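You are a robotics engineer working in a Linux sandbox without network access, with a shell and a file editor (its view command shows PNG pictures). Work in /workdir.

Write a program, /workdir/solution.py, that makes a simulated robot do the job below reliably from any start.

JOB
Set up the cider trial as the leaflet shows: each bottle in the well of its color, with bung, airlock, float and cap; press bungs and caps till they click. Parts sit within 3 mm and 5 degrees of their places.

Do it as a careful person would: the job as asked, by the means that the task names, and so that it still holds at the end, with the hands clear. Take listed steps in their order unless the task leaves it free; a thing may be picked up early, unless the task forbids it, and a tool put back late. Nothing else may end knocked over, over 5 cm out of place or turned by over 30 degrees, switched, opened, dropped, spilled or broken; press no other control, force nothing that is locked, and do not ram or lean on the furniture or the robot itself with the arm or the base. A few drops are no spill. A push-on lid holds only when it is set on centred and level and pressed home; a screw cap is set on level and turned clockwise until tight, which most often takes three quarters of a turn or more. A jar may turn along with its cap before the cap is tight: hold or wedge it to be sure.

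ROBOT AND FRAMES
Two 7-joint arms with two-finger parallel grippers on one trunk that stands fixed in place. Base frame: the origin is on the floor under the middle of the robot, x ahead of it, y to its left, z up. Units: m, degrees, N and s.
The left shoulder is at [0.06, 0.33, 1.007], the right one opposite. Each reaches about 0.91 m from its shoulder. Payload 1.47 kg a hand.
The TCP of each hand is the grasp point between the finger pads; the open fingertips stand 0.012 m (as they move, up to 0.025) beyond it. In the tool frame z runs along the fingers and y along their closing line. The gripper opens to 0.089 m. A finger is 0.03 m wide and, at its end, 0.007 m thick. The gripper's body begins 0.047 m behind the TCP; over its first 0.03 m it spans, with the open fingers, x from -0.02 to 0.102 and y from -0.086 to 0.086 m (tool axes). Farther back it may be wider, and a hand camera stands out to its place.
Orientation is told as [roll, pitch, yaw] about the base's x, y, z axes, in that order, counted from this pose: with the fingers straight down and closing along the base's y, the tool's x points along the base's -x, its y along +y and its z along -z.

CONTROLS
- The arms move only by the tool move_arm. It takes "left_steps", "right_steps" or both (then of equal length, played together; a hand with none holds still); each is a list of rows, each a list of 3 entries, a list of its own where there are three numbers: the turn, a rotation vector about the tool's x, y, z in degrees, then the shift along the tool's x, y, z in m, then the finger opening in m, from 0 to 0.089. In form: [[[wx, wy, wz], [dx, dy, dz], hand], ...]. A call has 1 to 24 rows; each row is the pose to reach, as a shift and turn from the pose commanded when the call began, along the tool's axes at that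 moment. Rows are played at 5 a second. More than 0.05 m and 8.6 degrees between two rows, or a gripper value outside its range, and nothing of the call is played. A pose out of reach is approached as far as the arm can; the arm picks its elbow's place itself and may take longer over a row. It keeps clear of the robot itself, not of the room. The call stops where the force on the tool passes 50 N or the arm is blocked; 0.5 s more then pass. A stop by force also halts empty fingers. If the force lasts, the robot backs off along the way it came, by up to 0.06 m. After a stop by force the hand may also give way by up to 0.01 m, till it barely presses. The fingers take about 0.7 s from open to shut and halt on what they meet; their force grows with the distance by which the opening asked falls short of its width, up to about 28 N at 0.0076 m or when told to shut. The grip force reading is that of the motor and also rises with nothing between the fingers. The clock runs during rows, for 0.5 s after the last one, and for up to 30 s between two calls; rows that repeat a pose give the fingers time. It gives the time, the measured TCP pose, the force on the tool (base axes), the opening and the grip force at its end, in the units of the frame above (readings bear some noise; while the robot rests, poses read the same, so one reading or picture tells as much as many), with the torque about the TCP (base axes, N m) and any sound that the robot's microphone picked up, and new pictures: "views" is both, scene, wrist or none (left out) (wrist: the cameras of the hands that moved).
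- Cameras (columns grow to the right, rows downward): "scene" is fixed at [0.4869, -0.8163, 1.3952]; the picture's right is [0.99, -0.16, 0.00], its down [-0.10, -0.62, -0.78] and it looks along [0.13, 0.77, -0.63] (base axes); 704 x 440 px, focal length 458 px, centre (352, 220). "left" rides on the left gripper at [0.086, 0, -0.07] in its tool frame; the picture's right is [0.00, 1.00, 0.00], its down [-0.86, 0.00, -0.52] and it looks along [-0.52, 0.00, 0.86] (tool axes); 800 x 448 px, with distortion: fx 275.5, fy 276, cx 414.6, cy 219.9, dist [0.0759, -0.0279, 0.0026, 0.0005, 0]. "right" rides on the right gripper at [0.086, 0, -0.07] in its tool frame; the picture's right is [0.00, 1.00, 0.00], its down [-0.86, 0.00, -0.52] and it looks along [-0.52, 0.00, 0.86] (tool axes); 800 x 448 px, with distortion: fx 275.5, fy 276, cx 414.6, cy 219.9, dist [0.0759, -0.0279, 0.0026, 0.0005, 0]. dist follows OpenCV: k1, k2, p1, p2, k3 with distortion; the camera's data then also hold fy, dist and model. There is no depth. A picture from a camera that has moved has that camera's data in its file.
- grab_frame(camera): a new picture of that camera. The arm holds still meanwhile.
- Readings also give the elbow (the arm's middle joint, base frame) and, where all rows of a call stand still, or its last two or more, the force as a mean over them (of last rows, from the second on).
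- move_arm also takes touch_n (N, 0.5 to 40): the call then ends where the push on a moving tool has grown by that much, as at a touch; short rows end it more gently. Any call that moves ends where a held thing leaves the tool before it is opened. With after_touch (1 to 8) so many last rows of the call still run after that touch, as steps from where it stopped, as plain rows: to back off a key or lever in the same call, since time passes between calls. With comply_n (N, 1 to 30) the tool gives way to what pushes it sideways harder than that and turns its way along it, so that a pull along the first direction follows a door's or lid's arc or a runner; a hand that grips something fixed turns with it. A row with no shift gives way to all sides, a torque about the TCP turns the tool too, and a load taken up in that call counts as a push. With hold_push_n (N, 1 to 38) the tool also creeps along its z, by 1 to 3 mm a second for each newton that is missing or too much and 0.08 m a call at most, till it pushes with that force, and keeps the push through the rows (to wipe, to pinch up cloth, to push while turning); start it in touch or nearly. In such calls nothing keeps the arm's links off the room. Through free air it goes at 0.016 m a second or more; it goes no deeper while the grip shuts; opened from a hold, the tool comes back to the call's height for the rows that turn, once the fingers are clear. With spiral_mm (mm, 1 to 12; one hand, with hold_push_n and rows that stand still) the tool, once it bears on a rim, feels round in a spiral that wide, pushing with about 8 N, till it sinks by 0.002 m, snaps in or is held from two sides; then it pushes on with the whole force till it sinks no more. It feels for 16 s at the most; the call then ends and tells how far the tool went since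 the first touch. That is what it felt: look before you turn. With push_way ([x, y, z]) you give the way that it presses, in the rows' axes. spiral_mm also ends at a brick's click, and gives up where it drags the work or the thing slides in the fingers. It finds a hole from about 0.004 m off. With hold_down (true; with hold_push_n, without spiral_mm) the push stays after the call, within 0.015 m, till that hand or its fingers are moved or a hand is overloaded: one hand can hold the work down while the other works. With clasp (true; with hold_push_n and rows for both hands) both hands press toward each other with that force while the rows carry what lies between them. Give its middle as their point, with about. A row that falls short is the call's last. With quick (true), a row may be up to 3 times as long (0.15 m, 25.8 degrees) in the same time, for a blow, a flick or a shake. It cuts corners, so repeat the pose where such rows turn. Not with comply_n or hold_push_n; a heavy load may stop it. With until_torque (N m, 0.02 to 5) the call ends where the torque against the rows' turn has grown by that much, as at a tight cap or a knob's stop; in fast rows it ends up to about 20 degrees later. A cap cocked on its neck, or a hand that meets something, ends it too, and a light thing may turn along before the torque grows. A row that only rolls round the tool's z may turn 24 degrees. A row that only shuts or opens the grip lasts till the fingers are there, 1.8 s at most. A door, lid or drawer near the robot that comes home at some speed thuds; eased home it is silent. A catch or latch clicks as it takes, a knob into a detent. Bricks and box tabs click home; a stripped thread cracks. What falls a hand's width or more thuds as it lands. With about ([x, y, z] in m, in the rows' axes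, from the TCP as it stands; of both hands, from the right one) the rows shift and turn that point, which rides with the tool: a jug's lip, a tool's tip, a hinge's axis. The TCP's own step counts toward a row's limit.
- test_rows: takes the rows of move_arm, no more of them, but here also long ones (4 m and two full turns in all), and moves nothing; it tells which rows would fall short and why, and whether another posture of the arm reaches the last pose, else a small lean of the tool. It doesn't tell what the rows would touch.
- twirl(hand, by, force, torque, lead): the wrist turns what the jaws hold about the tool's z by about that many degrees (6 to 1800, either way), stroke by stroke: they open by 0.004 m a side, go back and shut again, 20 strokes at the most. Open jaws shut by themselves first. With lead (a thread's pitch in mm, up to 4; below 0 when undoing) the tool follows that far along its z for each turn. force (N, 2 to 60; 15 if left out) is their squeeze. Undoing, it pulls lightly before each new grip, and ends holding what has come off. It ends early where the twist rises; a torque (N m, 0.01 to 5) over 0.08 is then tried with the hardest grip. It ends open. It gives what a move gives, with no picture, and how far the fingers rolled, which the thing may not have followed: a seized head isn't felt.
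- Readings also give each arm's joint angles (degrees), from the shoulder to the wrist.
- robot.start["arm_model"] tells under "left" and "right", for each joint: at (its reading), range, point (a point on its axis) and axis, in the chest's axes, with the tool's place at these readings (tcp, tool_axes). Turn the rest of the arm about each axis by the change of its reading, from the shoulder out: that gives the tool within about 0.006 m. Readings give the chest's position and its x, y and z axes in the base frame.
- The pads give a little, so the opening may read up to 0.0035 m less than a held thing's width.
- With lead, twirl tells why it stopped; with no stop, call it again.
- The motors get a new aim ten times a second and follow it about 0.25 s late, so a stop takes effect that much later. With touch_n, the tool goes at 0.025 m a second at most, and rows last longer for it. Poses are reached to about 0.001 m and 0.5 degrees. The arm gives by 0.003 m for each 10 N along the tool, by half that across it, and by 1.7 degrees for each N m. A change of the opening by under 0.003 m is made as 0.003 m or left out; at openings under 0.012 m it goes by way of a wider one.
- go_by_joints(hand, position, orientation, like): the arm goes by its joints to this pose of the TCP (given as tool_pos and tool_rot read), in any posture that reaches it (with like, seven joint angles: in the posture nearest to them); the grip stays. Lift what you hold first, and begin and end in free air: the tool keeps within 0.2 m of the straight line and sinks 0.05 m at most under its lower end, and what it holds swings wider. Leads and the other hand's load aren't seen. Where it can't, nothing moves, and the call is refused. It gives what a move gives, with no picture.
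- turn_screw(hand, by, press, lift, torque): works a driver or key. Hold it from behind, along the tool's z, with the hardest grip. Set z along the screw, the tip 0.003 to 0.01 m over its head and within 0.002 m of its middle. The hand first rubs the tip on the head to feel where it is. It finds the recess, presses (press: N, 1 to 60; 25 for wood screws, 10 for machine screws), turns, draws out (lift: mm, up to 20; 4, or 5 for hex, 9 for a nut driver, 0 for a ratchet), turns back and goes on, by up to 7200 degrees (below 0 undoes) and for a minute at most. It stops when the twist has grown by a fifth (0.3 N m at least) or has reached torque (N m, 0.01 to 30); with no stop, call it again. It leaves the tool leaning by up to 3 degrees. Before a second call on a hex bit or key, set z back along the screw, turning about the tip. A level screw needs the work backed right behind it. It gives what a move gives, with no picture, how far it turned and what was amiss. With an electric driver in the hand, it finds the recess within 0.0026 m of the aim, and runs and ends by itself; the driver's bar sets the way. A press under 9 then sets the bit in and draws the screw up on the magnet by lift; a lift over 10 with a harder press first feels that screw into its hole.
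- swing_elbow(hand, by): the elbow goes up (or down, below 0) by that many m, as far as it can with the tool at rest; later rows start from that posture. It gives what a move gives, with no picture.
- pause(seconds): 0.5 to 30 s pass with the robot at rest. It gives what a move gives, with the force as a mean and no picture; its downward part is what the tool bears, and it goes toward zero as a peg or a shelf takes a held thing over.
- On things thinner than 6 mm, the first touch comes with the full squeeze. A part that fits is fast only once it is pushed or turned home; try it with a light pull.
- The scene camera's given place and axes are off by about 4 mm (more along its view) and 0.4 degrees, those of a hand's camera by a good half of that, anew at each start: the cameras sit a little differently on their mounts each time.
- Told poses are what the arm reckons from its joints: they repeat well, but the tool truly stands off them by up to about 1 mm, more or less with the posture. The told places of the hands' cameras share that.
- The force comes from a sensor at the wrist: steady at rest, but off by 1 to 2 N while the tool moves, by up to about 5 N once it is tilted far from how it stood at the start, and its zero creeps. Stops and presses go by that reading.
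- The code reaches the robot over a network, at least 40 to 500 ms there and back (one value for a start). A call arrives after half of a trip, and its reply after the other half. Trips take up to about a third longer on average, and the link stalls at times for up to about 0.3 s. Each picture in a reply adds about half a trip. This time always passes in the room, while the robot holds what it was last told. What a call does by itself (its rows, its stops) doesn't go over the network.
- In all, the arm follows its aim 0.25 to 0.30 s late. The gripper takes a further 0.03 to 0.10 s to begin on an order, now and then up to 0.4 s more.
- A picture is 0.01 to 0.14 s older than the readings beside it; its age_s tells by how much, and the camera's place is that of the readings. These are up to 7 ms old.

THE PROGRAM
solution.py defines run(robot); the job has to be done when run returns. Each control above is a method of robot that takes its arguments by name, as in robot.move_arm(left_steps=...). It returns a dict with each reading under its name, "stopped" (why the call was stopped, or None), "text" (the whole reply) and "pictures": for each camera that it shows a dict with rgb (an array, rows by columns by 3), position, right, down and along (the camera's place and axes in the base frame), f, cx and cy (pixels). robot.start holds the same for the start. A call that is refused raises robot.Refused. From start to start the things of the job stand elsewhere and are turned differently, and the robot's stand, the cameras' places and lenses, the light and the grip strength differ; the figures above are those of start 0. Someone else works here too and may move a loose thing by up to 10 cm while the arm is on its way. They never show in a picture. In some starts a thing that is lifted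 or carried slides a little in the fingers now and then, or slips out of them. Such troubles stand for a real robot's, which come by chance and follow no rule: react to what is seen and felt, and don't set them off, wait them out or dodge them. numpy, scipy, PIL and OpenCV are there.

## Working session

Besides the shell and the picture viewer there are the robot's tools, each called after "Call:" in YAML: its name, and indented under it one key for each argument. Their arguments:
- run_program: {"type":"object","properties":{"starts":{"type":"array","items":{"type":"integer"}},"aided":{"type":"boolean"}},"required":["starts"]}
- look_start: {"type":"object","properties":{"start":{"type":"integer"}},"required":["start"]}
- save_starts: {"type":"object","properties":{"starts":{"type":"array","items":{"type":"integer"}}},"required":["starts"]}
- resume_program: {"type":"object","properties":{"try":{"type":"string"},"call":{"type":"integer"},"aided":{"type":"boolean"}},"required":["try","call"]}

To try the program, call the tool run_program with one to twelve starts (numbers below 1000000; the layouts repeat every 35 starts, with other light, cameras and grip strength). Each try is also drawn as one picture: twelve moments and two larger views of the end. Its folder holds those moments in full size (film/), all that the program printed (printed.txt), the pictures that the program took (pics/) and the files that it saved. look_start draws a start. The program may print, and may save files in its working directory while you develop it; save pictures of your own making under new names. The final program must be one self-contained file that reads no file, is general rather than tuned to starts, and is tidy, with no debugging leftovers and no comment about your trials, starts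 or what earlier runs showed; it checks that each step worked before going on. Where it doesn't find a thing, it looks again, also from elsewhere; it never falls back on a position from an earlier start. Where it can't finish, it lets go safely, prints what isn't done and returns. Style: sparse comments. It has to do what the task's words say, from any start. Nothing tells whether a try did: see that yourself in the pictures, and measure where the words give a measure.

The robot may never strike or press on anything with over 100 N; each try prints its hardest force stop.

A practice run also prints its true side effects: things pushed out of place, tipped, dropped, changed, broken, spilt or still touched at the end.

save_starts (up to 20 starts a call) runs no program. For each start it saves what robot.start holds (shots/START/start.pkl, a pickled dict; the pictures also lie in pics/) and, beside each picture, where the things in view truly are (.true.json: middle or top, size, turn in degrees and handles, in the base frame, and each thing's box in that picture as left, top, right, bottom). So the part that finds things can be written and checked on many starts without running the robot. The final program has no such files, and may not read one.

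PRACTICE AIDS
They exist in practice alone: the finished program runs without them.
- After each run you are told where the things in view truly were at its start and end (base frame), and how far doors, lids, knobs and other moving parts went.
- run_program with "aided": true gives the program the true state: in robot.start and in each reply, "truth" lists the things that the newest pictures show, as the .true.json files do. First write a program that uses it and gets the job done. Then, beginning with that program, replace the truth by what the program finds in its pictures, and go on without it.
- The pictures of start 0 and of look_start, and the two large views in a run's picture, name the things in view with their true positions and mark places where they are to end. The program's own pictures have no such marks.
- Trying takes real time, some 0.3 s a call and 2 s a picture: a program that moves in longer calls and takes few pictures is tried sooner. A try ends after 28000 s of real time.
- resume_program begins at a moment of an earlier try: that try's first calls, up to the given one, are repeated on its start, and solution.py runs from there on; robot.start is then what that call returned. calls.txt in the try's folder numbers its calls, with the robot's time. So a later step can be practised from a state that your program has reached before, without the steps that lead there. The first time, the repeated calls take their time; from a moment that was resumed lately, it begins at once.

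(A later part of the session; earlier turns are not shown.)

```bash
cd /workdir/dev; cat v2.py
```

```text
import contextlib
import itertools

import cv2
import numpy as np
from scipy.spatial.transform import Rotation

UP = np.array([0.0, 0.0, 1.0])
FLIP = np.diag([-1.0, 1.0, -1.0])
BLUR = 0.3


def unit(v):
    return v / np.linalg.norm(v, axis=-1, keepdims=True)


def turn(vector):
    return Rotation.from_rotvec(vector).as_matrix()


def heading(azimuth):
    return np.array([np.cos(np.radians(azimuth)), np.sin(np.radians(azimuth)), 0.0])


def bearing(vector):
    return np.degrees(np.arctan2(vector[1], vector[0]))


def wrap(degrees):
    return (degrees + 180) % 360 - 180


def angle(a, b):
    return np.degrees(np.arccos(np.clip(a @ b, -1, 1)))


def apart(a, b):
    return np.linalg.norm((a - b)[..., :2], axis=-1)


def lean(axis):
    """The shortest turn that takes the vertical to this axis."""
    return turn(unit(np.cross(UP, axis) + [1e-9, 0, 0]) * np.radians(angle(UP, axis)))


def aim(azimuth, tilt):
    """Tool axes with the fingers leaning toward the azimuth and the camera on that side."""
    out, t = heading(azimuth), np.radians(tilt)
    z = out * np.sin(t) - UP * np.cos(t)
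    x = out * np.cos(t) + UP * np.sin(t)
    return np.column_stack([x, np.cross(z, x), z])


def fingertip(gap):
    return 0.055 * np.cos(np.arcsin((gap / 2 - 0.009) / 0.055)) - 0.030


def box(xs, ys, zs):
    return np.array(list(itertools.product(xs, ys, zs)))


def sample(image, uv):
    flat = np.float32(uv).reshape(-1, 2)
    rows = len(flat) // 1024 + 1
    grid = np.resize(flat, (rows, 1024, 2))
    out = cv2.remap(image, grid, None, cv2.INTER_LINEAR, borderMode=cv2.BORDER_REPLICATE)
    return out.reshape(rows * 1024, -1)[:len(flat)].reshape(uv.shape[:-1] + image.shape[2:])


class View:
    """A hand camera's picture, with the camera's pose corrected for its mount."""

    def __init__(self, picture, tcp, tool, gap, mount, gains):
        self.lens = picture
        self.tcp, self.tool, self.gap = tcp, tool, gap
        self.told = np.array([picture["right"], picture["down"], picture["along"]], float)
        self.place(mount)
        self.rgb = cv2.GaussianBlur(np.float32(picture["rgb"]), (0, 0), 0.7) * np.float32(gains)
        self.cache = {}
        self.open = np.zeros(self.rgb.shape[:2], np.float32)
        self.open[3:-40, 3:-3] = 1
        tip, inner = fingertip(gap), gap / 2 - 0.0005
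        for side, (outer, near, far) in itertools.product((-1, 1), FINGER_PARTS):
            self.hide(tcp + box([-0.017, 0.017], [side * inner, side * (inner + outer)], [tip - near, tip - far]) @ tool.T)

    def place(self, mount):
        self.eye = np.array(self.lens["position"]) + mount[:3] @ self.told
        self.axes = turn(mount[3:]) @ self.told

    def project(self, points):
        q = (points - self.eye) @ self.axes.T
        depth = np.maximum(q[..., 2], 0.01)
        x, y = np.clip(q[..., 0] / depth, -1.7, 1.7), np.clip(q[..., 1] / depth, -1.2, 1.2)
        k1, k2, p1, p2, k3 = self.lens["dist"]
        r = x * x + y * y
        g = 1 + r * (k1 + r * (k2 + r * k3))
        u = x * g + 2 * p1 * x * y + p2 * (r + 2 * x * x)
        v = y * g + 2 * p2 * x * y + p1 * (r + 2 * y * y)
        return np.stack([self.lens["f"] * u + self.lens["cx"], self.lens["fy"] * v + self.lens["cy"]], -1) - 0.5

    def hide(self, points):
        """Leaves the convex body with these corners out of the picture."""
        cv2.fillConvexPoly(self.open, cv2.convexHull(np.int32(self.project(points).round())), 0)

    def inside(self, uv):
        return sample(self.open, uv) > 0.9

    def shows(self, what):
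        """How much each pixel looks like the named thing, from 0 to 1."""
        if what not in self.cache:
            red, green, blue = np.moveaxis(np.log(self.rgb + 6), 2, 0)
            self.cache[what] = np.float32(LOOKS[what](red - green, blue - green, self.rgb.max(2)))
        return self.cache[what]

    def edges(self, mix):
        """The picture as one mix of its colours, or all three where mix is None."""
        if mix not in self.cache:
            root = np.sqrt(self.rgb + 10) / 6
            self.cache[mix] = root if mix is None else root @ np.float32(mix)
        return self.cache[mix]


def ramp(value, low, high):
    return np.clip((value - low) / (high - low), 0, 1)


LOOKS = {
    "finger": lambda r, b, v: ramp(v, 170, 30),
    "bung": lambda r, b, v: ramp(r, 0.3, 0.55) * ramp(r, 1.6, 1.25) * ramp(b, -0.5, -0.9) * ramp(v, 50, 100),
    "cap": lambda r, b, v: ramp(b - r, 0.4, 1.1) * ramp(b, 0.1, 0.35),
    "float": lambda r, b, v: ramp(np.hypot(r, b), 0.35, 0.15) * ramp(v, 100, 180),
    "airlock": lambda r, b, v: ramp(b - r, -0.45, -0.05) * ramp(b - r, 0.8, 0.5) * ramp(v, 80, 125),
    "bottle": lambda r, b, v: ramp(np.maximum(-b, np.abs(r)), 0.7, 1.1) * ramp(b, 0.2, 0.0),
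    "wood": lambda r, b, v: ramp(np.hypot(r - 0.22, b + 0.42), 0.27, 0.17) * ramp(v, 70, 100),
    "block": lambda r, b, v: ramp(np.hypot(r + 0.05, b), 0.35, 0.18) * ramp(v, 70, 105),
}
FINGER_PARTS = ((0.009, -0.001, 0.018), (0.012, 0.012, 0.04), (0.04, 0.04, 0.07))


def rings(*circles):
    """Points on circles about the z axis, each given by its radius and its depth below the top."""
    a = np.linspace(0, 2 * np.pi, 48, endpoint=False)
    return np.concatenate([np.c_[r * np.cos(a), r * np.sin(a), -depth + 0 * a] for r, depth in circles])


def outline(pieces, locate, solid):
    """Model points along the outlines of convex pieces, with their outward normals in the picture."""
    found, hulls = [], []
    for points in pieces:
        uv = locate(points)
        order = cv2.convexHull(np.float32(uv), returnPoints=False).ravel()
        order = np.r_[order, order[0]]
        steps = np.diff(uv[order], axis=0)
        along = np.r_[0, np.cumsum(np.linalg.norm(steps, axis=1))]
        at = np.linspace(0, along[-1], int(np.clip(along[-1] / 2.5, 24, 160)), endpoint=False)
        normals = unit(steps[:, ::-1] * [1, -1] + 1e-12)
        hulls.append((uv[order[:-1]], normals))
        found.append((np.stack([np.interp(at, along, c) for c in points[order].T], 1),
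                      normals[np.searchsorted(along[1:-1], at, "right")]))
    for i, j in itertools.permutations(range(len(pieces) * abs(solid)), 2):
        corners, normals = hulls[j]
        clear = ((locate(found[i][0])[:, None] - corners) * normals).sum(2).max(1) * solid > 0
        found[i] = (found[i][0][clear], found[i][1][clear])
    return np.concatenate([f[0] for f in found]), np.concatenate([f[1] for f in found])


def edge_profiles(image, uv, normals, reach):
    """Edge strength across an outline: a fall outward in a plain image, any change in a colour one."""
    offsets = np.arange(-reach - 1, reach + 1.1, 0.5)
    across = uv[:, None] + offsets[:, None] * normals[:, None]
    side = (normals[:, ::-1] * [1, -1])[:, None]
    values = sum(sample(image, across + k * side) for k in (-1, 0, 1)) / 3
    fall = values[:, :-4] - values[:, 4:]
    return np.linalg.norm(fall, axis=2) if fall.ndim == 3 else np.maximum(fall, 0)


def fit(sights, x, spread, search=0.0):
    """Moves a model onto the edges in several pictures.

    A sight is (image, trace, locate): trace(x) gives outline points and normals, locate(x, points) their
    pixels. The first two parameters are also searched that far. Returns x and the share of outline on an edge.
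    """
    start, x, spread = np.array(x, float), np.array(x, float), np.array(spread, float)
    swell = np.zeros(len(sights))
    for width in ([None] if search else []) + [2.5, 1.5, 1.0, 1.0]:
        slopes, parts = [], []
        for k, (image, trace, locate) in enumerate(sights):
            points, normals = trace(x)
            if len(points):
                uv = locate(x, points)
                moved = [locate(x + step, points) - uv for step in np.diag(spread) * 0.01]
                slopes.append(np.c_[np.einsum("knd,nd->nk", moved, normals) * 100,
                                    np.tile(np.eye(len(sights))[k] * BLUR, (len(uv), 1))])
                parts.append((image, uv + normals * swell[k] * BLUR, normals))
        if sum(map(len, slopes)) < 20:
            return x, 0.0
        slopes = np.concatenate(slopes)
        reach = 2 * width if width else np.ceil(search * np.abs(slopes[:, :2] / spread[:2]).sum(1).max()) + 1
        strength = np.concatenate([edge_profiles(*part, reach) for part in parts])
        rows, offsets = np.arange(len(strength)), np.arange(-reach, reach + 0.1, 0.5)
        if width is None:
            grid = np.linspace(-search, search, int(np.clip(1.5 * reach, 9, 45)))
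            shifts = np.array(list(itertools.product(grid, grid)))
            columns = np.rint(2 * (reach + (shifts / spread[:2]) @ slopes[:, :2].T)).astype(int)
            votes = cv2.blur(np.minimum(strength, 0.3), (5, 1))[rows, columns].mean(1)
            x[:2] += shifts[votes.argmax()]
            start = x.copy()
            continue
        peak = (strength * np.exp(-0.5 * (offsets / (1.5 * width)) ** 2))[:, 1:-1].argmax(1) + 1
        before, best, after = (strength[rows, peak + k] for k in (-1, 0, 1))
        bend = np.maximum(2 * best - before - after, 1e-6)
        miss = offsets[peak] + np.clip((after - before) / bend / 4, -0.5, 0.5)
        pull = np.r_[(start - x) / spread, -swell]
        step = np.zeros(len(pull))
        for _ in range(4):
            weighted = slopes.T * ramp(best, 0.03, 0.2) / (1 + ((miss - slopes @ step) / (0.7 * width)) ** 2) ** 2
            step = np.linalg.solve(weighted @ slopes + np.eye(len(pull)), weighted @ miss + pull)
        x += step[:len(x)] * spread
        swell += step[len(x):]
    return x, float(np.mean(ramp(best, 0.03, 0.1) * (np.abs(miss - slopes @ step) < 1.0)))


def finger_sight(view):
    tip, inner = fingertip(view.gap), view.gap / 2
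    edges = (([-0.010, inner, tip - 0.0022], [0.010, inner, tip - 0.0022], [0, -1, 1]),
             ([-0.014, inner, tip - 0.007], [-0.014, inner, tip - 0.028], [-1, -1, 0]),
             ([0.015, inner + 0.003, tip - 0.0017], [0.015, inner + 0.006, tip - 0.0017], [0, 0, 1]),
             ([0.015, inner + 0.0079, tip - 0.003], [0.015, inner + 0.0079, tip - 0.010], [0, 1, 0]))

    def locate(mount, points):
        view.place(mount)
        return view.project(view.tcp + points @ view.tool.T)

    def trace(mount):
        points, normals = [], []
        for side, (a, b, outward) in itertools.product((-1, 1), edges):
            line = np.linspace(a, b, 10) * [1, side, 1]
            ends = locate(mount, np.array([line[0], line[-1], line[0] + np.array(outward) * [0.001, 0.001 * side, 0.001]]))
            normal = unit((ends[1] - ends[0])[::-1] * [1, -1])
            points.append(line)
            normals.append([normal * np.sign(normal @ (ends[2] - ends[0]))] * len(line))
        return np.concatenate(points), np.concatenate(normals)

    return view.shows("finger"), trace, locate


def calibrate(views):
    """The camera's offset from its told place, from where it sees the open fingers."""
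    sights = [finger_sight(view) for view in views]
    spread = [0.003, 0.003, 0.005, 0.0015, 0.0015, 0.003]
    return max((fit(sights, [0, 0, depth, 0, 0, 0], spread, 0.007) for depth in (-0.008, 0, 0.008)), key=lambda f: f[1])


def part_sight(view, image, pieces, solid, pose):
    def locate(x, points):
        origin, axes = pose(x)
        return view.project(origin + points @ axes.T)

    def trace(x):
        points, normals = outline(pieces, lambda p: locate(x, p), solid)
        uv = locate(x, points)
        seen = view.inside(uv - 2 * normals) & view.inside(uv + 2 * normals)
        return points[seen], normals[seen]

    return image, trace, locate


class Kind:
    """A kind of part. Its shape is given in convex pieces, each as (radius, depth below the top) pairs.

    grip is how far the fingers reach down it, sink how far it goes into its seat and slope the angle of its
    axis when it lies. A sight names a mix of colours, the pieces whose edges show in it, and whether these
    hide each other (1), are seen through each other (-1) or neither (0).
    """

    def __init__(self, name, grip, sink, slope, shape, close, far=None, held=None, fallen=None, seated=None):
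        self.name, self.grip, self.sink, self.slope = name, grip, sink, slope
        self.width, self.height = 2 * shape[0][0][0], shape[-1][-1][1]
        self.shape = [rings(*piece) for piece in shape]
        self.close, self.far, self.held, self.fallen, self.seated = (
            [(mix, [rings(*piece) for piece in pieces or shape], solid) for mix, pieces, solid in sights or close]
            for sights in (close, far, held, fallen, seated))


MOUTH = ((1, 0.5, 0), [[(0.0121, 0.002)], [(0.0121, 0.021)]], -1)
GLASS = (None, [[(0.017, 0), (0.017, 0.008)], [(0.025, 0.04), (0.029, 0.058), (0.029, 0.103)]], 1)
BOTTLE = Kind("bottle", 0.022, 0.026, 0,
              [[(0.017, 0), (0.017, 0.04)], [(0.025, 0.04), (0.029, 0.058), (0.029, 0.135)]],
              close=[MOUTH], far=[(None, [[(0.025, 0.043), (0.029, 0.062), (0.029, 0.103)]], 0)],
              held=[MOUTH, GLASS], fallen=[MOUTH, GLASS])
BUNG = Kind("bung", 0.011, 0.016, 25, [[(0.018, 0), (0.018, 0.012)], [(0.0135, 0.012), (0.0104, 0.028)]],
            close=[((1, 0, -0.6), None, 1)])
CUP, RIM = [(0.0167, 0), (0.0167, 0.05)], [(0.0167, 0)]
AIRLOCK = Kind("airlock", 0.030, 0.024, 0, [CUP, [(0.0045, 0.05), (0.004, 0.079)]],
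               close=[((-0.2, 0, 1.5), [RIM], 0)],
               far=[((-0.5, 0, 1.5), [CUP], 0), ((-0.2, 0, 1.5), [RIM], 0)],
               held=[((-0.2, 0, 1.5), [CUP], 0), ((-0.2, 0, 1.5), [RIM], 0)],
               fallen=[((-0.5, 0, 1.5), None, 1)])
FLOAT = Kind("float", 0.014, 0.052, 0, [[(0.0131, 0), (0.0131, 0.042)]],
             close=[(None, None, 1)], far=[((0.5, 0.5, 0.5), None, 0)],
             held=[(None, None, 1), (None, [[(0.0131, 0)]], 0)], seated=[(None, [[(0.012, 0)]], 0)])
CAP = Kind("cap", 0.0095, 0.008, 0, [[(0.0193, 0), (0.0193, 0.012)]], close=[((-1, 0, 1), None, 1)])
KINDS = [BOTTLE, BUNG, AIRLOCK, FLOAT, CAP]


class Part:
    """A part with the centre of its top face and the axis that points from its bottom to its top."""

    def __init__(self, kind, top, axis=UP):
        self.kind, self.top, self.axis, self.colour = kind, np.array(top), axis, np.zeros(2)

    @property
    def middle(self):
        return self.top - self.axis * self.kind.height / 2

    def move(self, pose):
        self.top, self.axis = pose.top, pose.axis

    def pieces(self):
        return [self.top + piece @ lean(self.axis).T for piece in self.kind.shape]

    def points(self):
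        return np.concatenate(self.pieces())

    def bottom(self):
        return self.points()[:, 2].min()

    def summit(self):
        return np.r_[self.middle[:2], self.points()[:, 2].max()]


def measure(part, views, sights, search=0.006, rise=0.003, swing=0.001):
    """The part's pose fitted to the pictures, and how well it fits. rise and swing tell how unsure it was."""
    axes = lean(part.axis)

    def pose(x):
        turned = axes @ turn([x[3], x[4], 0])
        return part.middle + x[:3] + turned[:, 2] * part.kind.height / 2, turned

    x, quality = fit([part_sight(view, view.edges(mix), pieces, solid, pose)
                      for view in views for mix, pieces, solid in sights],
                     np.zeros(5), [0.003, 0.003, rise, swing, swing], search)
    top, turned = pose(x)
    return Part(part.kind, top, turned[:, 2]), quality


def measure_held(part, view):
    """The same for a part between the fingers, where it can slide, pivot and be squashed."""
    kind, across = part.kind, view.tool[:, 1]
    axes = np.column_stack([np.cross(across, part.axis), across, part.axis])
    squash = -0.22 if kind is BUNG else 0.0

    def pose(x):
        turned = axes @ turn([0, x[3], 0])
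        top = part.top + axes @ x[[0, 2, 1]] + (turned[:, 2] - part.axis) * kind.grip / 2
        return top, turned * [1, 1 + x[4], 1]

    x, quality = fit([part_sight(view, view.edges(mix), pieces, solid, pose) for mix, pieces, solid in kind.held],
                     [0, 0, 0, 0, squash], [0.002, 0.001, 0.001, 0.03, 0.005 - squash / 2], 0.005)
    top, turned = pose(x)
    return Part(kind, top, turned[:, 2]), quality


STEP = 0.003


def grid(step):
    xs, ys = np.arange(0.45, 0.99, step), np.arange(-0.78, 0.78, step)
    return np.stack(np.meshgrid(xs, ys, [0.0], indexing="ij"), -1)[:, :, 0]


GRID = grid(STEP)


def layer(view, what, z):
    """A picture's likeness to the named thing over the grid at height z, and which cells it shows."""
    uv = view.project(GRID + np.multiply.outer(z, UP))
    return sample(view.shows(what), uv), np.float32(view.inside(uv))


def disc(radius):
    r = np.arange(-np.ceil(radius / STEP), np.ceil(radius / STEP) + 1) * STEP
    return np.float32(ramp(np.hypot(r[:, None], r), radius + STEP / 2, radius - STEP / 2))


def peaks(score, cells, spacing, count):
    found = []
    while len(found) < count and score.max() > 0.15:
        best = cells[np.unravel_index(score.argmax(), score.shape)]
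        found.append((float(score.max()), best))
        score = score * (apart(cells, best) > spacing)
    return found


def spots(views, what, radius, heights, count=10, possible=1):
    """Likely places of round things of a colour, best first, as (score, place)."""
    total, weight = 0, 0
    for view, z in itertools.product(views, heights):
        colour, seen = layer(view, what, z)
        (core, near), (wide, far) = ([cv2.filter2D(a, -1, disc(r)) for a in (colour * seen, seen)]
                                     for r in (radius, radius + 0.012))
        share = (near / disc(radius).sum()) ** 2
        total = total + share * (core / (near + 1e-3) - 0.8 * (wide - core) / np.maximum(far - near, 1))
        weight = weight + share
    return peaks(possible * total / (weight + 0.3), GRID, 2 * radius, count)


def rims(views, radius, z, count=14):
    """Likely places of level circles of any colour, best first, as (score, place)."""
    cells, r = grid(STEP / 2), np.arange(-16, 17) * STEP / 2
    around = r[:, None] + 1j * r
    ring = np.exp(-0.5 * ((np.abs(around) - radius) / 0.0015) ** 2 + 2j * np.angle(around))
    ring /= np.abs(ring).sum()
    total, weight = 0, 0
    for view in views:
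        uv = view.project(cells + z * UP)
        seen = np.float32(view.inside(uv))
        dx, dy = np.gradient(sample(view.edges((-0.2, 0, 1.5)), uv))
        scale = seen / (dx * dx + dy * dy + 0.02 ** 2)
        votes = cv2.filter2D((dx * dx - dy * dy) * scale, -1, ring.real) + cv2.filter2D(2 * dx * dy * scale, -1, ring.imag)
        share = cv2.filter2D(seen, -1, np.abs(ring)) * (0.3 / np.linalg.norm(cells + z * UP - view.eye, axis=2)) ** 4
        total, weight = total + votes * share, weight + share
    return peaks(total / (weight + 0.2), cells, 0.02, count)


def find_standing(kind, views, floor, others):
    """Parts of a kind that stand upright on this floor, away from the others, likeliest first."""
    top, radius = floor + kind.height, kind.width / 2
    if kind is AIRLOCK:
        places = rims(views, 0.016, top)
    elif kind is BOTTLE:
        places = spots(views, "bottle", 0.025, floor + np.array([0.02, 0.05, 0.08]))
    else:
        places = spots(views, kind.name, radius - 0.001, floor + kind.height * np.array([0.5, 0.85]))
    found = []
    for score, place in places:
        part, quality = measure(Part(kind, place + top * UP), views, kind.far, 0.018 if kind is BOTTLE else 0.7 * radius)
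        if quality > 0.3:
            found.append((quality * score ** 0.5, part))
    chosen = []
    for _, part in sorted(found, key=lambda f: -f[0]):
        if all(apart(part.top, other.top) > 0.03 for other in others + chosen):
            chosen.append(part)
    return chosen


BLOCK_SIZE = np.array([0.27, 0.09, 0.035])
WELLS = np.outer([-1, 0, 1], [0.085, 0, 0])
WELL_RADIUS = 0.0295


def block_pose(x):
    return x[:3], turn(x[3] * UP)


def block_corners(x, margin=0.0):
    origin, axes = block_pose(x)
    length, width = BLOCK_SIZE[:2] / 2 + margin
    return origin + box([-length, length], [-width, width], [0, -BLOCK_SIZE[2]]) @ axes.T


def fit_block(views, x, search, spread):
    slab = box([-0.135, 0.135], [-0.045, 0.045], [0.0])
    mouths = [well + rings((WELL_RADIUS, 0)) for well in WELLS]
    return fit([part_sight(view, view.edges(mix), pieces, 0, block_pose)
                for view in views for mix, pieces in (((-0.6, -0.6, -0.6), mouths), (None, [slab]))], x, spread, search)


def find_block(views, z):
    layers = [layer(view, "block", z) for view in views]
    grey = sum(colour * seen for colour, seen in layers) / (sum(seen for _, seen in layers) + 0.01)
    r = np.arange(-54, 55) * STEP
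    around = np.stack(np.meshgrid(r, r, [0.0], indexing="ij"), -1)[:, :, 0]
    guesses = []
    for yaw in np.radians(np.arange(0, 180, 3)):
        local = around @ turn(yaw * UP)
        beyond = (np.abs(local) - BLOCK_SIZE / 2)[..., :2].max(2)
        solid = (beyond < 0) & (np.linalg.norm(local[:, :, None] - WELLS, axis=3).min(2) > WELL_RADIUS)
        bare = ~solid & (beyond < 0.018)
        score = cv2.filter2D(grey, -1, np.float32(solid / solid.sum() - bare / bare.sum()))
        guesses.append((score.max(), [*GRID[np.unravel_index(score.argmax(), score.shape)][:2], z, yaw]))
    guess = max(guesses, key=lambda g: g[0])[1]
    x, _ = fit_block(views, guess, 0.008, [0.004, 0.004, 0.006, 0.03])
    return fit_block(views, x, 0, [0.004, 0.004, 0.006, 0.03])


def tint(colours):
    """The hue that the more vivid of these colours share, as a vector whose length tells how vivid they are."""
    share = colours / (colours.max(1, keepdims=True) + 10)
    hues = share @ np.array([[1, 0], [-0.5, 0.866], [-0.5, -0.866]])
    vivid = np.linalg.norm(hues, axis=1)
    return np.median(hues[vivid >= np.median(vivid)], axis=0) if len(hues) else np.zeros(2)


def colours_at(view, points):
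    uv = view.project(points)
    return sample(view.rgb, uv)[view.inside(uv)]


def well_tints(views, block):
    """The colour of the strip beside each well; the strips lie along one edge of the block."""
    origin, axes = block_pose(block)
    sides = []
    for side in (-0.039, 0.039):
        strip = box(np.linspace(-0.016, 0.016, 9), [side - 0.002, side + 0.002], [0.0])
        sides.append([tint(np.concatenate([colours_at(view, origin + (well + strip) @ axes.T) for view in views]))
                      for well in WELLS])
    return max(sides, key=lambda tints: np.linalg.norm(tints, axis=1).sum())


def label_tint(views, top, others):
    """The colour of a bottle's label, from the pictures that show it from the side."""
    colours = [np.zeros((0, 3))]
    for view in views:
        toward = (view.eye - top)[:2]
        band = np.array([top + 0.029 * heading(bearing(toward) + a) - depth * UP
                         for a in range(-40, 41, 10) for depth in (0.075, 0.083, 0.091, 0.097)])
        rays = view.eye - band
        clear = np.full(len(band), np.linalg.norm(toward) > 0.4 * rays[0, 2])
        for other, z in itertools.product(others, np.arange(0, 0.1, 0.01)):
            passing = band + rays * (other[2] - z - band[:, 2:]) / rays[:, 2:]
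            clear &= np.linalg.norm((passing - other)[:, :2], axis=1) > 0.032
        if clear.any():
            colours.append(colours_at(view, band[clear]))
    return tint(np.concatenate(colours))
```

```bash
cd /workdir/dev; cat v3.py; sed -n 1,420p m2.py
```

```text
def resting(kind, place, axis, floor):
    """A part on this floor with its middle over the place, settled from the given axis."""
    if abs(axis[2]) > 0.8:
        axis = UP * np.sign(axis[2])
    else:
        axis = heading(bearing(axis)) * np.cos(np.radians(kind.slope)) + UP * np.sin(np.radians(kind.slope))
    part = Part(kind, np.r_[place[:2], 0] + axis * kind.height / 2, axis)
    return Part(kind, part.top + (floor - part.bottom()) * UP, axis)


def filled(part, views):
    """The share of a part's silhouette that has its colour."""
    points = np.concatenate([piece.mean(0) + share * (piece - piece.mean(0))
                             for piece in part.pieces()[:1] for share in (0.4, 0.6, 0.8)])
    values = [[0.0]]
    for view in views:
        uv = view.project(points)
        values.append(sample(view.shows(part.kind.name), uv)[view.inside(uv)])
    return float(np.concatenate(values).mean())


def plain(part, views):
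    """True if the middle of the part's top shows nothing but one colour."""
    points = part.top + rings(*((radius, 0) for radius in np.arange(0.001, 0.01, 0.002)))
    return all(np.linalg.norm(sample(view.edges(None), view.project(points)).std(0)) < 0.13 for view in views)


def hollowness(part, views):
    """How much the top face looks like an open end, a light rim round a dim inside; None where none shows it."""
    radius, axes, values = part.kind.width / 2, lean(part.axis), []
    for view in views:
        if angle(part.axis, unit(view.eye - part.top)) < 68:
            uv = [view.project(part.top + rings((radius - inset, 0)) @ axes.T) for inset in (0.001, 0.0016, 0.0042)]
            outer, inner, inside = (np.log(sample(view.rgb, ring).sum(1) + 20) for ring in uv)
            values += list((np.maximum(outer, inner) - inside)[view.inside(uv[0])])
    return np.median(values) if len(values) > 20 else None


def identify(kind, views, place, floor):
    """The rest pose in which a part near this place best explains the pictures, and how well it does."""
    axes = [UP] if kind is BOTTLE else [UP, -UP] + [heading(azimuth) for azimuth in range(0, 360, 30)]
    fits = [measure(resting(kind, place, axis, floor), views, kind.fallen, 0.012, 0.003, 0.01 if axis[2] else 0.2)
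            for axis in axes]
    part = max(fits, key=lambda f: f[1])[0]
    part, quality = measure(part, views, kind.fallen, 0, 0.003, 0.01 if standing(part) else 0.1)
    if kind in (FLOAT, CAP):
        flipped = Part(kind, part.top - part.axis * kind.height, -part.axis)
        ends = [hollowness(end, views) for end in (part, flipped)]
        top, bottom = (HOLLOW if value is None else value for value in ends)
        if top > bottom:
            part = flipped
    return part, quality * filled(part, views) ** 0.5


def standing(part):
    return abs(part.axis[2]) > 0.8


HOLLOW = 0.05


OPEN = 0.089
BOARD = 0.008
SLACK = 0.015
PRESSING_EDGE = np.array([-0.015, 0, fingertip(0.0)])


class Trouble(Exception):
    """A step did not go as planned."""


def hand_points(gap):
    """Points on the fingers, the gripper's body, the camera and the wrist, in the tool frame."""
    tip, half = fingertip(gap), gap / 2
    blocks = [((-0.015, 0.015), (half, half + 0.008), (tip - 0.012, tip)),
              ((-0.015, 0.015), (half, half + 0.012), (tip - 0.045, tip - 0.012)),
              ((-0.017, 0.017), (half, half + 0.042), (-0.075, tip - 0.05)),
              ((-0.02, 0.102), (0, 0.035), (-0.077, -0.047)),
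              ((-0.058, 0.11), (0, 0.04), (-0.12, -0.082)),
              ((-0.04, 0.04), (0, 0.04), (-0.2, -0.13)),
              ((-0.115, 0.045), (0, 0.055), (-0.28, -0.21))]
    points = np.concatenate([box(*(np.linspace(a, b, 2 + int((b - a) / 0.014)) for a, b in block)) for block in blocks])
    return np.concatenate([points, points * [1, -1, 1]])


def azimuth_of(tool):
    return bearing(np.cross(UP, tool[:, 1]))


def hold_tilt(part, tool):
    """The tilt at which the hand holds this part upright."""
    x, _, z = part.axis @ tool
    return np.degrees(np.arctan2(x, -z))


def mountable(part, tool):
    return 15 < hold_tilt(part, tool) < 68 and abs(part.axis @ tool[:, 1]) < 0.3


class Grasp:
    """A way to take a part, with the fingers closing across it or, if it lies, on its ends."""

    def __init__(self, part, azimuth, tilt):
        kind, self.azimuth, self.tilt, self.width = part.kind, azimuth, tilt, part.kind.width
        if standing(part):
            self.tool = lean(part.axis * np.sign(part.axis[2])) @ aim(azimuth, tilt)
        else:
            quarters = round(wrap(azimuth - bearing(part.axis)) / 90)
            self.tool = aim(bearing(part.axis) + 90 * quarters, tilt)
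            self.width = kind.height if quarters % 2 else kind.width
        self.gap = min(self.width + 0.022, OPEN)
        if mountable(part, self.tool):
            down, slant, below = -part.axis, hold_tilt(part, self.tool), kind.grip / 2
            centre = part.top + down * below
        else:
            down, slant, level = -UP, tilt, part.bottom() + 0.0025
            centre = part.top + part.axis * kind.shape[0][-1, 2] / 2 if self.width == kind.width else part.middle
            if standing(part):
                centre = np.r_[centre[:2], max(level, part.middle[2] - 0.012) + 0.005]
            below = 0.005 if standing(part) else centre[2] - level
        side = 1 if slant >= 0 else -1
        behind = side * min(below * np.tan(np.radians(45 - abs(slant))), 0.015)
        corner = centre + down * below - behind * np.cross(self.tool[:, 1], down)
        self.tcp = corner - self.tool @ [-0.015 * side, 0, fingertip(self.width)]

    def held(self, part):
        """The part in the tool's frame, once the fingers have centred it."""
        axis, middle = part.axis @ self.tool, (part.middle - self.tcp) @ self.tool
        axis = unit(axis * [1, 0, 1]) if abs(axis[1]) < 0.5 else np.array([0, np.sign(axis[1]), 0])
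        return Part(part.kind, middle * [1, 0, 1] + axis * part.kind.height / 2, axis)


def carried(held, tcp, tool):
    return Part(held.kind, tcp + tool @ held.top, tool @ held.axis)


def fingers_lowest(tool, gap):
    return (box([-0.015, 0.015], [0], [fingertip(gap)]) @ tool[2]).min()


class Hand:
    """One arm. tcp and tool follow the pose last commanded, from which the rows of a move count."""

    def __init__(self, robot, name):
        self.robot, self.name, self.reply = robot, name, robot.start
        self.side = 1 if name == "left" else -1
        self.shoulder = np.array(robot.start["chest position"]) + [0.06, 0.33 * self.side, 0]
        self.tcp, self.tool = self.measured()
        self.gap, self.load, self.width, self.clicked = OPEN, None, 0.0, False
        self.mount, self.gains = np.zeros(6), np.ones(3)

    def read(self, key):
        return np.array(self.reply[f"{self.name}_{key}"])

    def measured(self):
        return self.read("tool_pos"), Rotation.from_euler("xyz", self.read("tool_rot"), degrees=True).as_matrix() @ FLIP

    def radial(self, point):
        return bearing(point - self.shoulder)

    def slack(self, tcp, tool):
        """How far within the arm's reach a pose lies."""
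        x, y, z = (tcp - self.shoulder) @ tool - [0, 0, 0.247]
        return 0.6488 - np.hypot(z, np.hypot(x, y) - 0.076)

    def reaches(self, tcp, tool, rise=0.0):
        return (abs(wrap(azimuth_of(tool) - self.radial(tcp))) < 116
                and min(self.slack(tcp, tool), self.slack(tcp + rise * UP, tool)) > SLACK)

    def call(self, control, **arguments):
        try:
            reply = getattr(self.robot, control)(**arguments)
        except self.robot.Refused:
            raise Trouble("the robot refused a move")
        self.clicked |= "snap" in str(reply.get("heard"))
        return reply

    def unfold(self):
        """Brings the arm into its working posture, with the elbow up and the camera on top."""
        orientation = Rotation.from_matrix(aim(0, 30) @ FLIP).as_euler("xyz", degrees=True).tolist()
        for x, y, z in ((0.58, 0.33, 1.05), (0.55, 0.4, 1.1), (0.5, 0.25, 1.1), (0.6, 0.45, 1.15)):
            with contextlib.suppress(Trouble):
                self.reply = self.call("go_by_joints", hand=self.name, position=[x, y * self.side, z],
                                       orientation=orientation, like=[0, 0, 0, 130, 0, 0, 0])
                break
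        self.tcp, self.tool = self.measured()

    def play(self, poses, **options):
        """One call through these poses. True if it ran to its end."""
        rows = [[Rotation.from_matrix(self.tool.T @ tool).as_rotvec(degrees=True).tolist(),
                 ((tcp - self.tcp) @ self.tool).tolist(), float(self.gap)] for tcp, tool in poses]
        self.reply = self.call("move_arm", **{self.name + "_steps": rows}, views="none", **options)
        stopped = self.reply["stopped"]
        self.tcp, self.tool = self.measured() if stopped or "hold_push_n" in options else poses[-1]
        if self.load and self.read("finger_gap") < self.width - 0.004:
            self.load = None
            raise Trouble("it slipped out of the fingers")
        return not stopped

    def follow(self, poses, speed, rest=2, **options):
        """Moves through these poses, by at most speed a row. True if nothing stopped it."""
        rows, last = [], (self.tcp, self.tool)
        for k, (tcp, tool) in enumerate(poses):
            shift, spin = tcp - last[0], Rotation.from_matrix(last[1].T @ tool).as_rotvec()
            length = max(np.linalg.norm(shift) / speed, np.linalg.norm(spin) / np.radians(7))
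            if length > 0.4 or k == len(poses) - 1:
                count = int(length) + 1
                rows += [(last[0] + shift * i / count, last[1] @ turn(spin * i / count)) for i in range(1, count + 1)]
                last = (tcp, tool)
        rows += [last] * rest
        return all(self.play(rows[k:k + 24], **options) for k in range(0, len(rows), 24))

    def go(self, tcp, speed=0.015, **options):
        return self.follow([(tcp, self.tool)], speed, **options)

    def glide(self, poses, speed, within=0.002):
        """A move through free air, which has to arrive."""
        goal, axes = poses[-1]
        for _ in range(3):
            done = self.follow(poses, speed)
            self.tcp, self.tool = self.measured()
            miss = max(np.linalg.norm(self.tcp - goal), 0.08 * np.abs(self.tool - axes).max())
            if not done or not within < miss < 0.02:
                break
            poses, speed = poses[-1:], 0.01
        if not done or miss > 0.005:
            raise Trouble("the arm did not get through")

    def shift(self, by, speed=0.015):
        self.glide([(self.tcp + by, self.tool)], speed)

    def push(self, firm):
        """Presses down with the fingertips' edge kept on one vertical, till it has clicked and the push is firm."""
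        free, back, after = self.read("contact_force"), -heading(self.radial(self.tcp)), 0
        start = self.tcp + self.tool @ PRESSING_EDGE
        for step in range(15):
            force, (tcp, tool) = self.read("contact_force") - free, self.measured()
            after += self.clicked
            if after and (force[2] > firm or after > 2 and force[2] > 8):
                return
            sideways = force * [0.0002, 0.0003, 0] + (start - tcp - tool @ PRESSING_EDGE) * [1, 1, 0]
            if not self.go(self.tcp + sideways - 0.004 * UP + 0.0006 * (step > 0) * back, 0.0022, rest=1):
                break
        if not self.clicked:
            self.play([(self.tcp, self.tool)] * 14, hold_push_n=38, push_way=(unit(0.2 * back - UP) @ self.tool).tolist())

    def set_gap(self, gap):
        self.gap = gap
        self.play([(self.tcp, self.tool)] * 3)

    def let_go(self, gap):
        self.load = None
        self.set_gap(gap)

    def look(self):
        picture = self.call("grab_frame", camera=self.name)["pictures"][self.name]
        return View(picture, *self.measured(), self.read("finger_gap"), self.mount, self.gains)

    def adjust(self, views, table):
        """Sets the camera's white balance by the table top and its mount by the open fingers."""
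        wood = colours_at(views[-1], box(np.arange(0.55, 0.85, 0.01), np.arange(-0.22, 0.22, 0.01), [table]))
        self.gains = np.array([180, 143, 93]) / np.median(wood[(wood[:, 0] > 1.3 * wood[:, 2]) & (wood[:, 0] > 50)], 0)
        self.mount = calibrate([self.renew(view) for view in views])[0]
        return [self.renew(view) for view in views]

    def renew(self, view):
        return View(view.lens, view.tcp, view.tool, view.gap, self.mount, self.gains)


def cells(points):
    index = np.rint((points[..., :2] - GRID[0, 0, :2]) / STEP).astype(int)
    return np.clip(index[..., 0], 0, GRID.shape[0] - 1), np.clip(index[..., 1], 0, GRID.shape[1] - 1)


def raise_ground(ground, points):
    mask = np.zeros(ground.shape, np.uint8)
    cv2.fillConvexPoly(mask, cv2.convexHull(np.int32(np.column_stack(cells(points)[::-1]))), 1)
    np.maximum(ground, mask * np.float32(points[:, 2].max()), out=ground)


def widen(ground, margin, how=cv2.MORPH_DILATE):
    return cv2.morphologyEx(ground, how, np.uint8(disc(margin) > 0.4))


def patches(mask, radius):
    """The convex hulls of those patches of a mask that are wider than a disc."""
    solid = widen(widen(np.uint8(mask), 0.01, cv2.MORPH_CLOSE), radius, cv2.MORPH_OPEN)
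    count, labels = cv2.connectedComponents(solid)
    hulls = np.zeros(mask.shape, np.float32)
    for label in range(1, count):
        raise_ground(hulls, GRID[labels == label] + UP)
    return hulls


def depth_inside(mask):
    return cv2.distanceTransform(np.uint8(mask), cv2.DIST_L2, 5) * STEP


def overlap(ground, points, tcp, tool):
    """How far these points of the tool frame would lie under the ground's surface."""
    points = tcp + points @ tool.T
    return (ground[cells(points)] - points[:, 2]).max()


class Site:
    """A well and the parts that stand in it so far."""

    def __init__(self, colour, mouth):
        self.colour, self.mouth, self.parts = colour, mouth, []

    def base(self):
        """The part that takes the next one; the cap goes onto the airlock, like the float."""
        return self.parts[min(len(self.parts), 3) - 1]

    def seat(self):
        return self.base().top if self.parts else self.mouth

    def home(self, kind):
        return Part(kind, self.seat() + (kind.height - kind.sink) * UP)


class Job:
    def __init__(self, robot):
        self.robot = robot
        self.hands = [Hand(robot, "left"), Hand(robot, "right")]
        self.active = self.hands[0]
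        self.table = 0.74
        self.fixed = np.full(GRID.shape[:2], self.table + 0.16, np.float32)
        self.loose, self.sites = [], []
        self.failed = []

    # Moving

    def known(self):
        return self.loose + [part for site in self.sites for part in site.parts]

    def ground(self, margin=0.0, without=()):
        """The height of everything known, with each thing grown sideways by the margin."""
        ground = self.fixed.copy()
        if self.sites:
            raise_ground(ground, block_corners(self.block))
        for part in self.known():
            if part not in without:
                for piece in part.pieces():
                    raise_ground(ground, piece)
        return widen(ground, margin) if margin else ground

    def use(self, hand):
        if self.active is not hand:
            self.park(self.active)
        self.active = hand

    def park(self, hand):
        tcp = np.array([0.5, 0.48 * hand.side, 1.06])
        self.travel(hand, tcp, aim(hand.radial(tcp), 30))

    def travel(self, hand, goal, tool):
        """Goes to a pose over all that stands between; a load is kept as low as that allows."""
        ends = [azimuth_of(hand.tool), azimuth_of(tool)]
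        first, last = (turn(np.radians(-azimuth) * UP) @ axes for azimuth, axes in zip(ends, (hand.tool, tool)))
        spin = Rotation.from_matrix(first.T @ last).as_rotvec()
        length = apart(goal, hand.tcp) + 0.12 * (np.radians(abs(ends[1] - ends[0])) + np.linalg.norm(spin))
        points = hand_points(hand.width if hand.load else max(hand.gap, hand.read("finger_gap")))
        if hand.load:
            points = np.concatenate([points, hand.load.points()])
        margin = 0.011 if hand.load else 0.02
        ground, poses = self.ground(margin + 0.003), []
        shares = np.linspace(0, 1, int(length / 0.01) + 2)
        for share in shares:
            tcp = hand.tcp + share * (goal - hand.tcp)
            axes = turn(np.radians(np.interp(share, [0, 1], ends)) * UP) @ first @ turn(share * spin)
            if hand.load:
                tcp[2] = min(hand.tcp[2], goal[2])
            if 0 < share < 1 and not (hand.load and hand.load.kind is BOTTLE):
                leans = (axes @ turn([0, np.radians(by), 0]) for by in sorted(range(-60, 61, 2), key=abs))
                axes = next((leant for leant in leans if hand.slack(tcp, leant) > SLACK / 2), axes)
            poses.append((tcp + max(overlap(ground, points, tcp, axes) + margin, 0) * UP, axes))
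        heights = np.array([tcp[2] for tcp, _ in poses])
        heights[[0, -1]] = np.maximum(heights[[0, -1]], [hand.tcp[2], goal[2]])
        heights = (heights - 1.5 * length * np.abs(shares[:, None] - shares)).max(1)
        heights = np.minimum(np.maximum.accumulate(heights), np.maximum.accumulate(heights[::-1])[::-1])
        poses = [(np.r_[tcp[:2], z], axes) for (tcp, axes), z in zip(poses, heights)]
        hand.glide(poses[:1] * 2 + poses + [(goal, tool)], 0.02 if hand.load else 0.04)

    def overlook(self, hand, point, height=0.17):
        """A picture from above the point, or from as near to there as the arm gets."""
        self.use(hand)
        ground, points, azimuth = self.ground(0.015), hand_points(OPEN), hand.radial(point)
        for back, tilt in itertools.product(np.arange(0, 0.6, 0.02), (30, 35, 40, 45, 50)):
            tool = aim(azimuth, tilt)
            tcp = point + height * UP - back * heading(azimuth) - tool @ [0.086, 0, -0.07]
            tcp = tcp + max(overlap(ground, points, tcp, tool) + 0.02, 0) * UP
            if hand.reaches(tcp, tool):
                break
        hand.gap = OPEN
        self.travel(hand, tcp, tool)
        return hand.look()

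    def nearest_hand(self, point):
        return min(self.hands, key=lambda hand: apart(hand.shoulder, point) - 0.08 * (hand is self.active))

    # Finding things

    def survey(self):
        for hand in self.hands:
            hand.unfold()
        views = []
        for hand in self.hands[::-1]:
            self.use(hand)
            taken = []
            for x, y, z in ((0.58, 0.33, 1.05), (0.66, 0.2, 1.0), (0.62, 0.05, 1.0)):
                tcp = np.array([x, y * hand.side, z])
                self.travel(hand, tcp, aim(hand.radial(tcp), 45))
                taken.append(hand.look())
            views += hand.adjust(taken, self.table)
        for y in (0.0, 0.3, -0.3, 0.15, -0.15, 0.5, -0.5, None):
            if self.take_stock(views) or y is None:
                break
            point = np.array([0.72, y, self.table])
            views.append(self.overlook(self.nearest_hand(point), point, 0.35))
        if not self.sites:
            raise Trouble("the block was not found")
        self.map_table(views)

    def take_stock(self, views):
        """Finds the block and the parts. True if all are there."""
        block, quality = find_block(views, self.table + BLOCK_SIZE[2])
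        if quality < 0.5:
            return False
        self.table, loose = block[2] - BLOCK_SIZE[2], []
        for kind in (BOTTLE, BUNG, CAP, AIRLOCK, FLOAT):
            loose += find_standing(kind, views, self.table + BOARD, loose)[:3]
        self.block, self.loose = block, loose
        self.sites = [Site(colour, None) for colour in well_tints(views, block)]
        self.move_block(block)
        bottles = [part for part in loose if part.kind is BOTTLE]
        for bottle in bottles:
            bottle.colour = label_tint(views, bottle.top, [other.top for other in bottles if other is not bottle])
        return len(loose) == 15 and all(np.linalg.norm(thing.colour) > 0.15 for thing in bottles + self.sites)

    def move_block(self, block):
        block[3] -= np.pi * round((block[3] - self.block[3]) / np.pi)
        origin, axes = block_pose(block)
        for site, mouth in zip(self.sites, origin + WELLS @ axes.T):
            for part in site.parts:
                part.top = part.top + mouth - site.mouth
            site.mouth = mouth
        self.block = block

    def map_table(self, views):
        """Marks the bare table top, the boards under the parts, the airlocks' rack and what stands behind."""
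        tops = np.array([part.top for part in self.loose] + [self.block[:3]])
        block = np.zeros(GRID.shape[:2], np.float32)
        raise_ground(block, block_corners(self.block, 0.012))
        wood = np.max([np.prod(layer(view, "wood", self.table), axis=0) for view in views], axis=0)
        bare = cv2.blur(wood, (3, 3)) > 0.5
        near = np.min([apart(GRID, part.top) for part in self.loose], axis=0, initial=1) < 0.07
        board = patches(near & ~bare & (block == 0), 0.012) > 0
        self.floors = [(bare | (block > 0)) & ~board & (GRID[..., 0] > tops[:, 0].min() - 0.05), board]
        self.fixed = np.float32(self.table + BOARD * board)
        row = [part.top for part in self.loose if part.kind is AIRLOCK]
        if len(row) > 1:
            along = unit(max((a - b for a, b in itertools.combinations(row, 2)), key=np.linalg.norm) * [1, 1, 0])
            ends = box([-0.032, 0.032], [-0.016, 0.016], [-0.055]) @ [along, np.cross(UP, along), UP]
            raise_ground(self.fixed, np.concatenate([top + ends for top in row]))
        behind = ~bare & ~board & (block == 0) & (GRID[..., 0] > tops[:, 0].max() + 0.04) & (np.abs(GRID[..., 1]) < 0.56)
        inside = depth_inside(widen(patches(behind, 0.022), 0.015))
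        self.fixed = np.maximum(self.fixed, (inside > 0) * np.minimum(self.table + 0.06 + 1.7 * inside, self.table + 0.3))

    def look_past(self, point, height):
        """A picture from above the point with the known parts left out."""
        view = self.overlook(self.nearest_hand(point), point, height)
        for part in self.known():
            for piece in part.pieces():
                view.hide(piece)
        return view

    def search(self, part):
        """Looks for a part that has moved or fallen, close by at first and then all over the table."""
```

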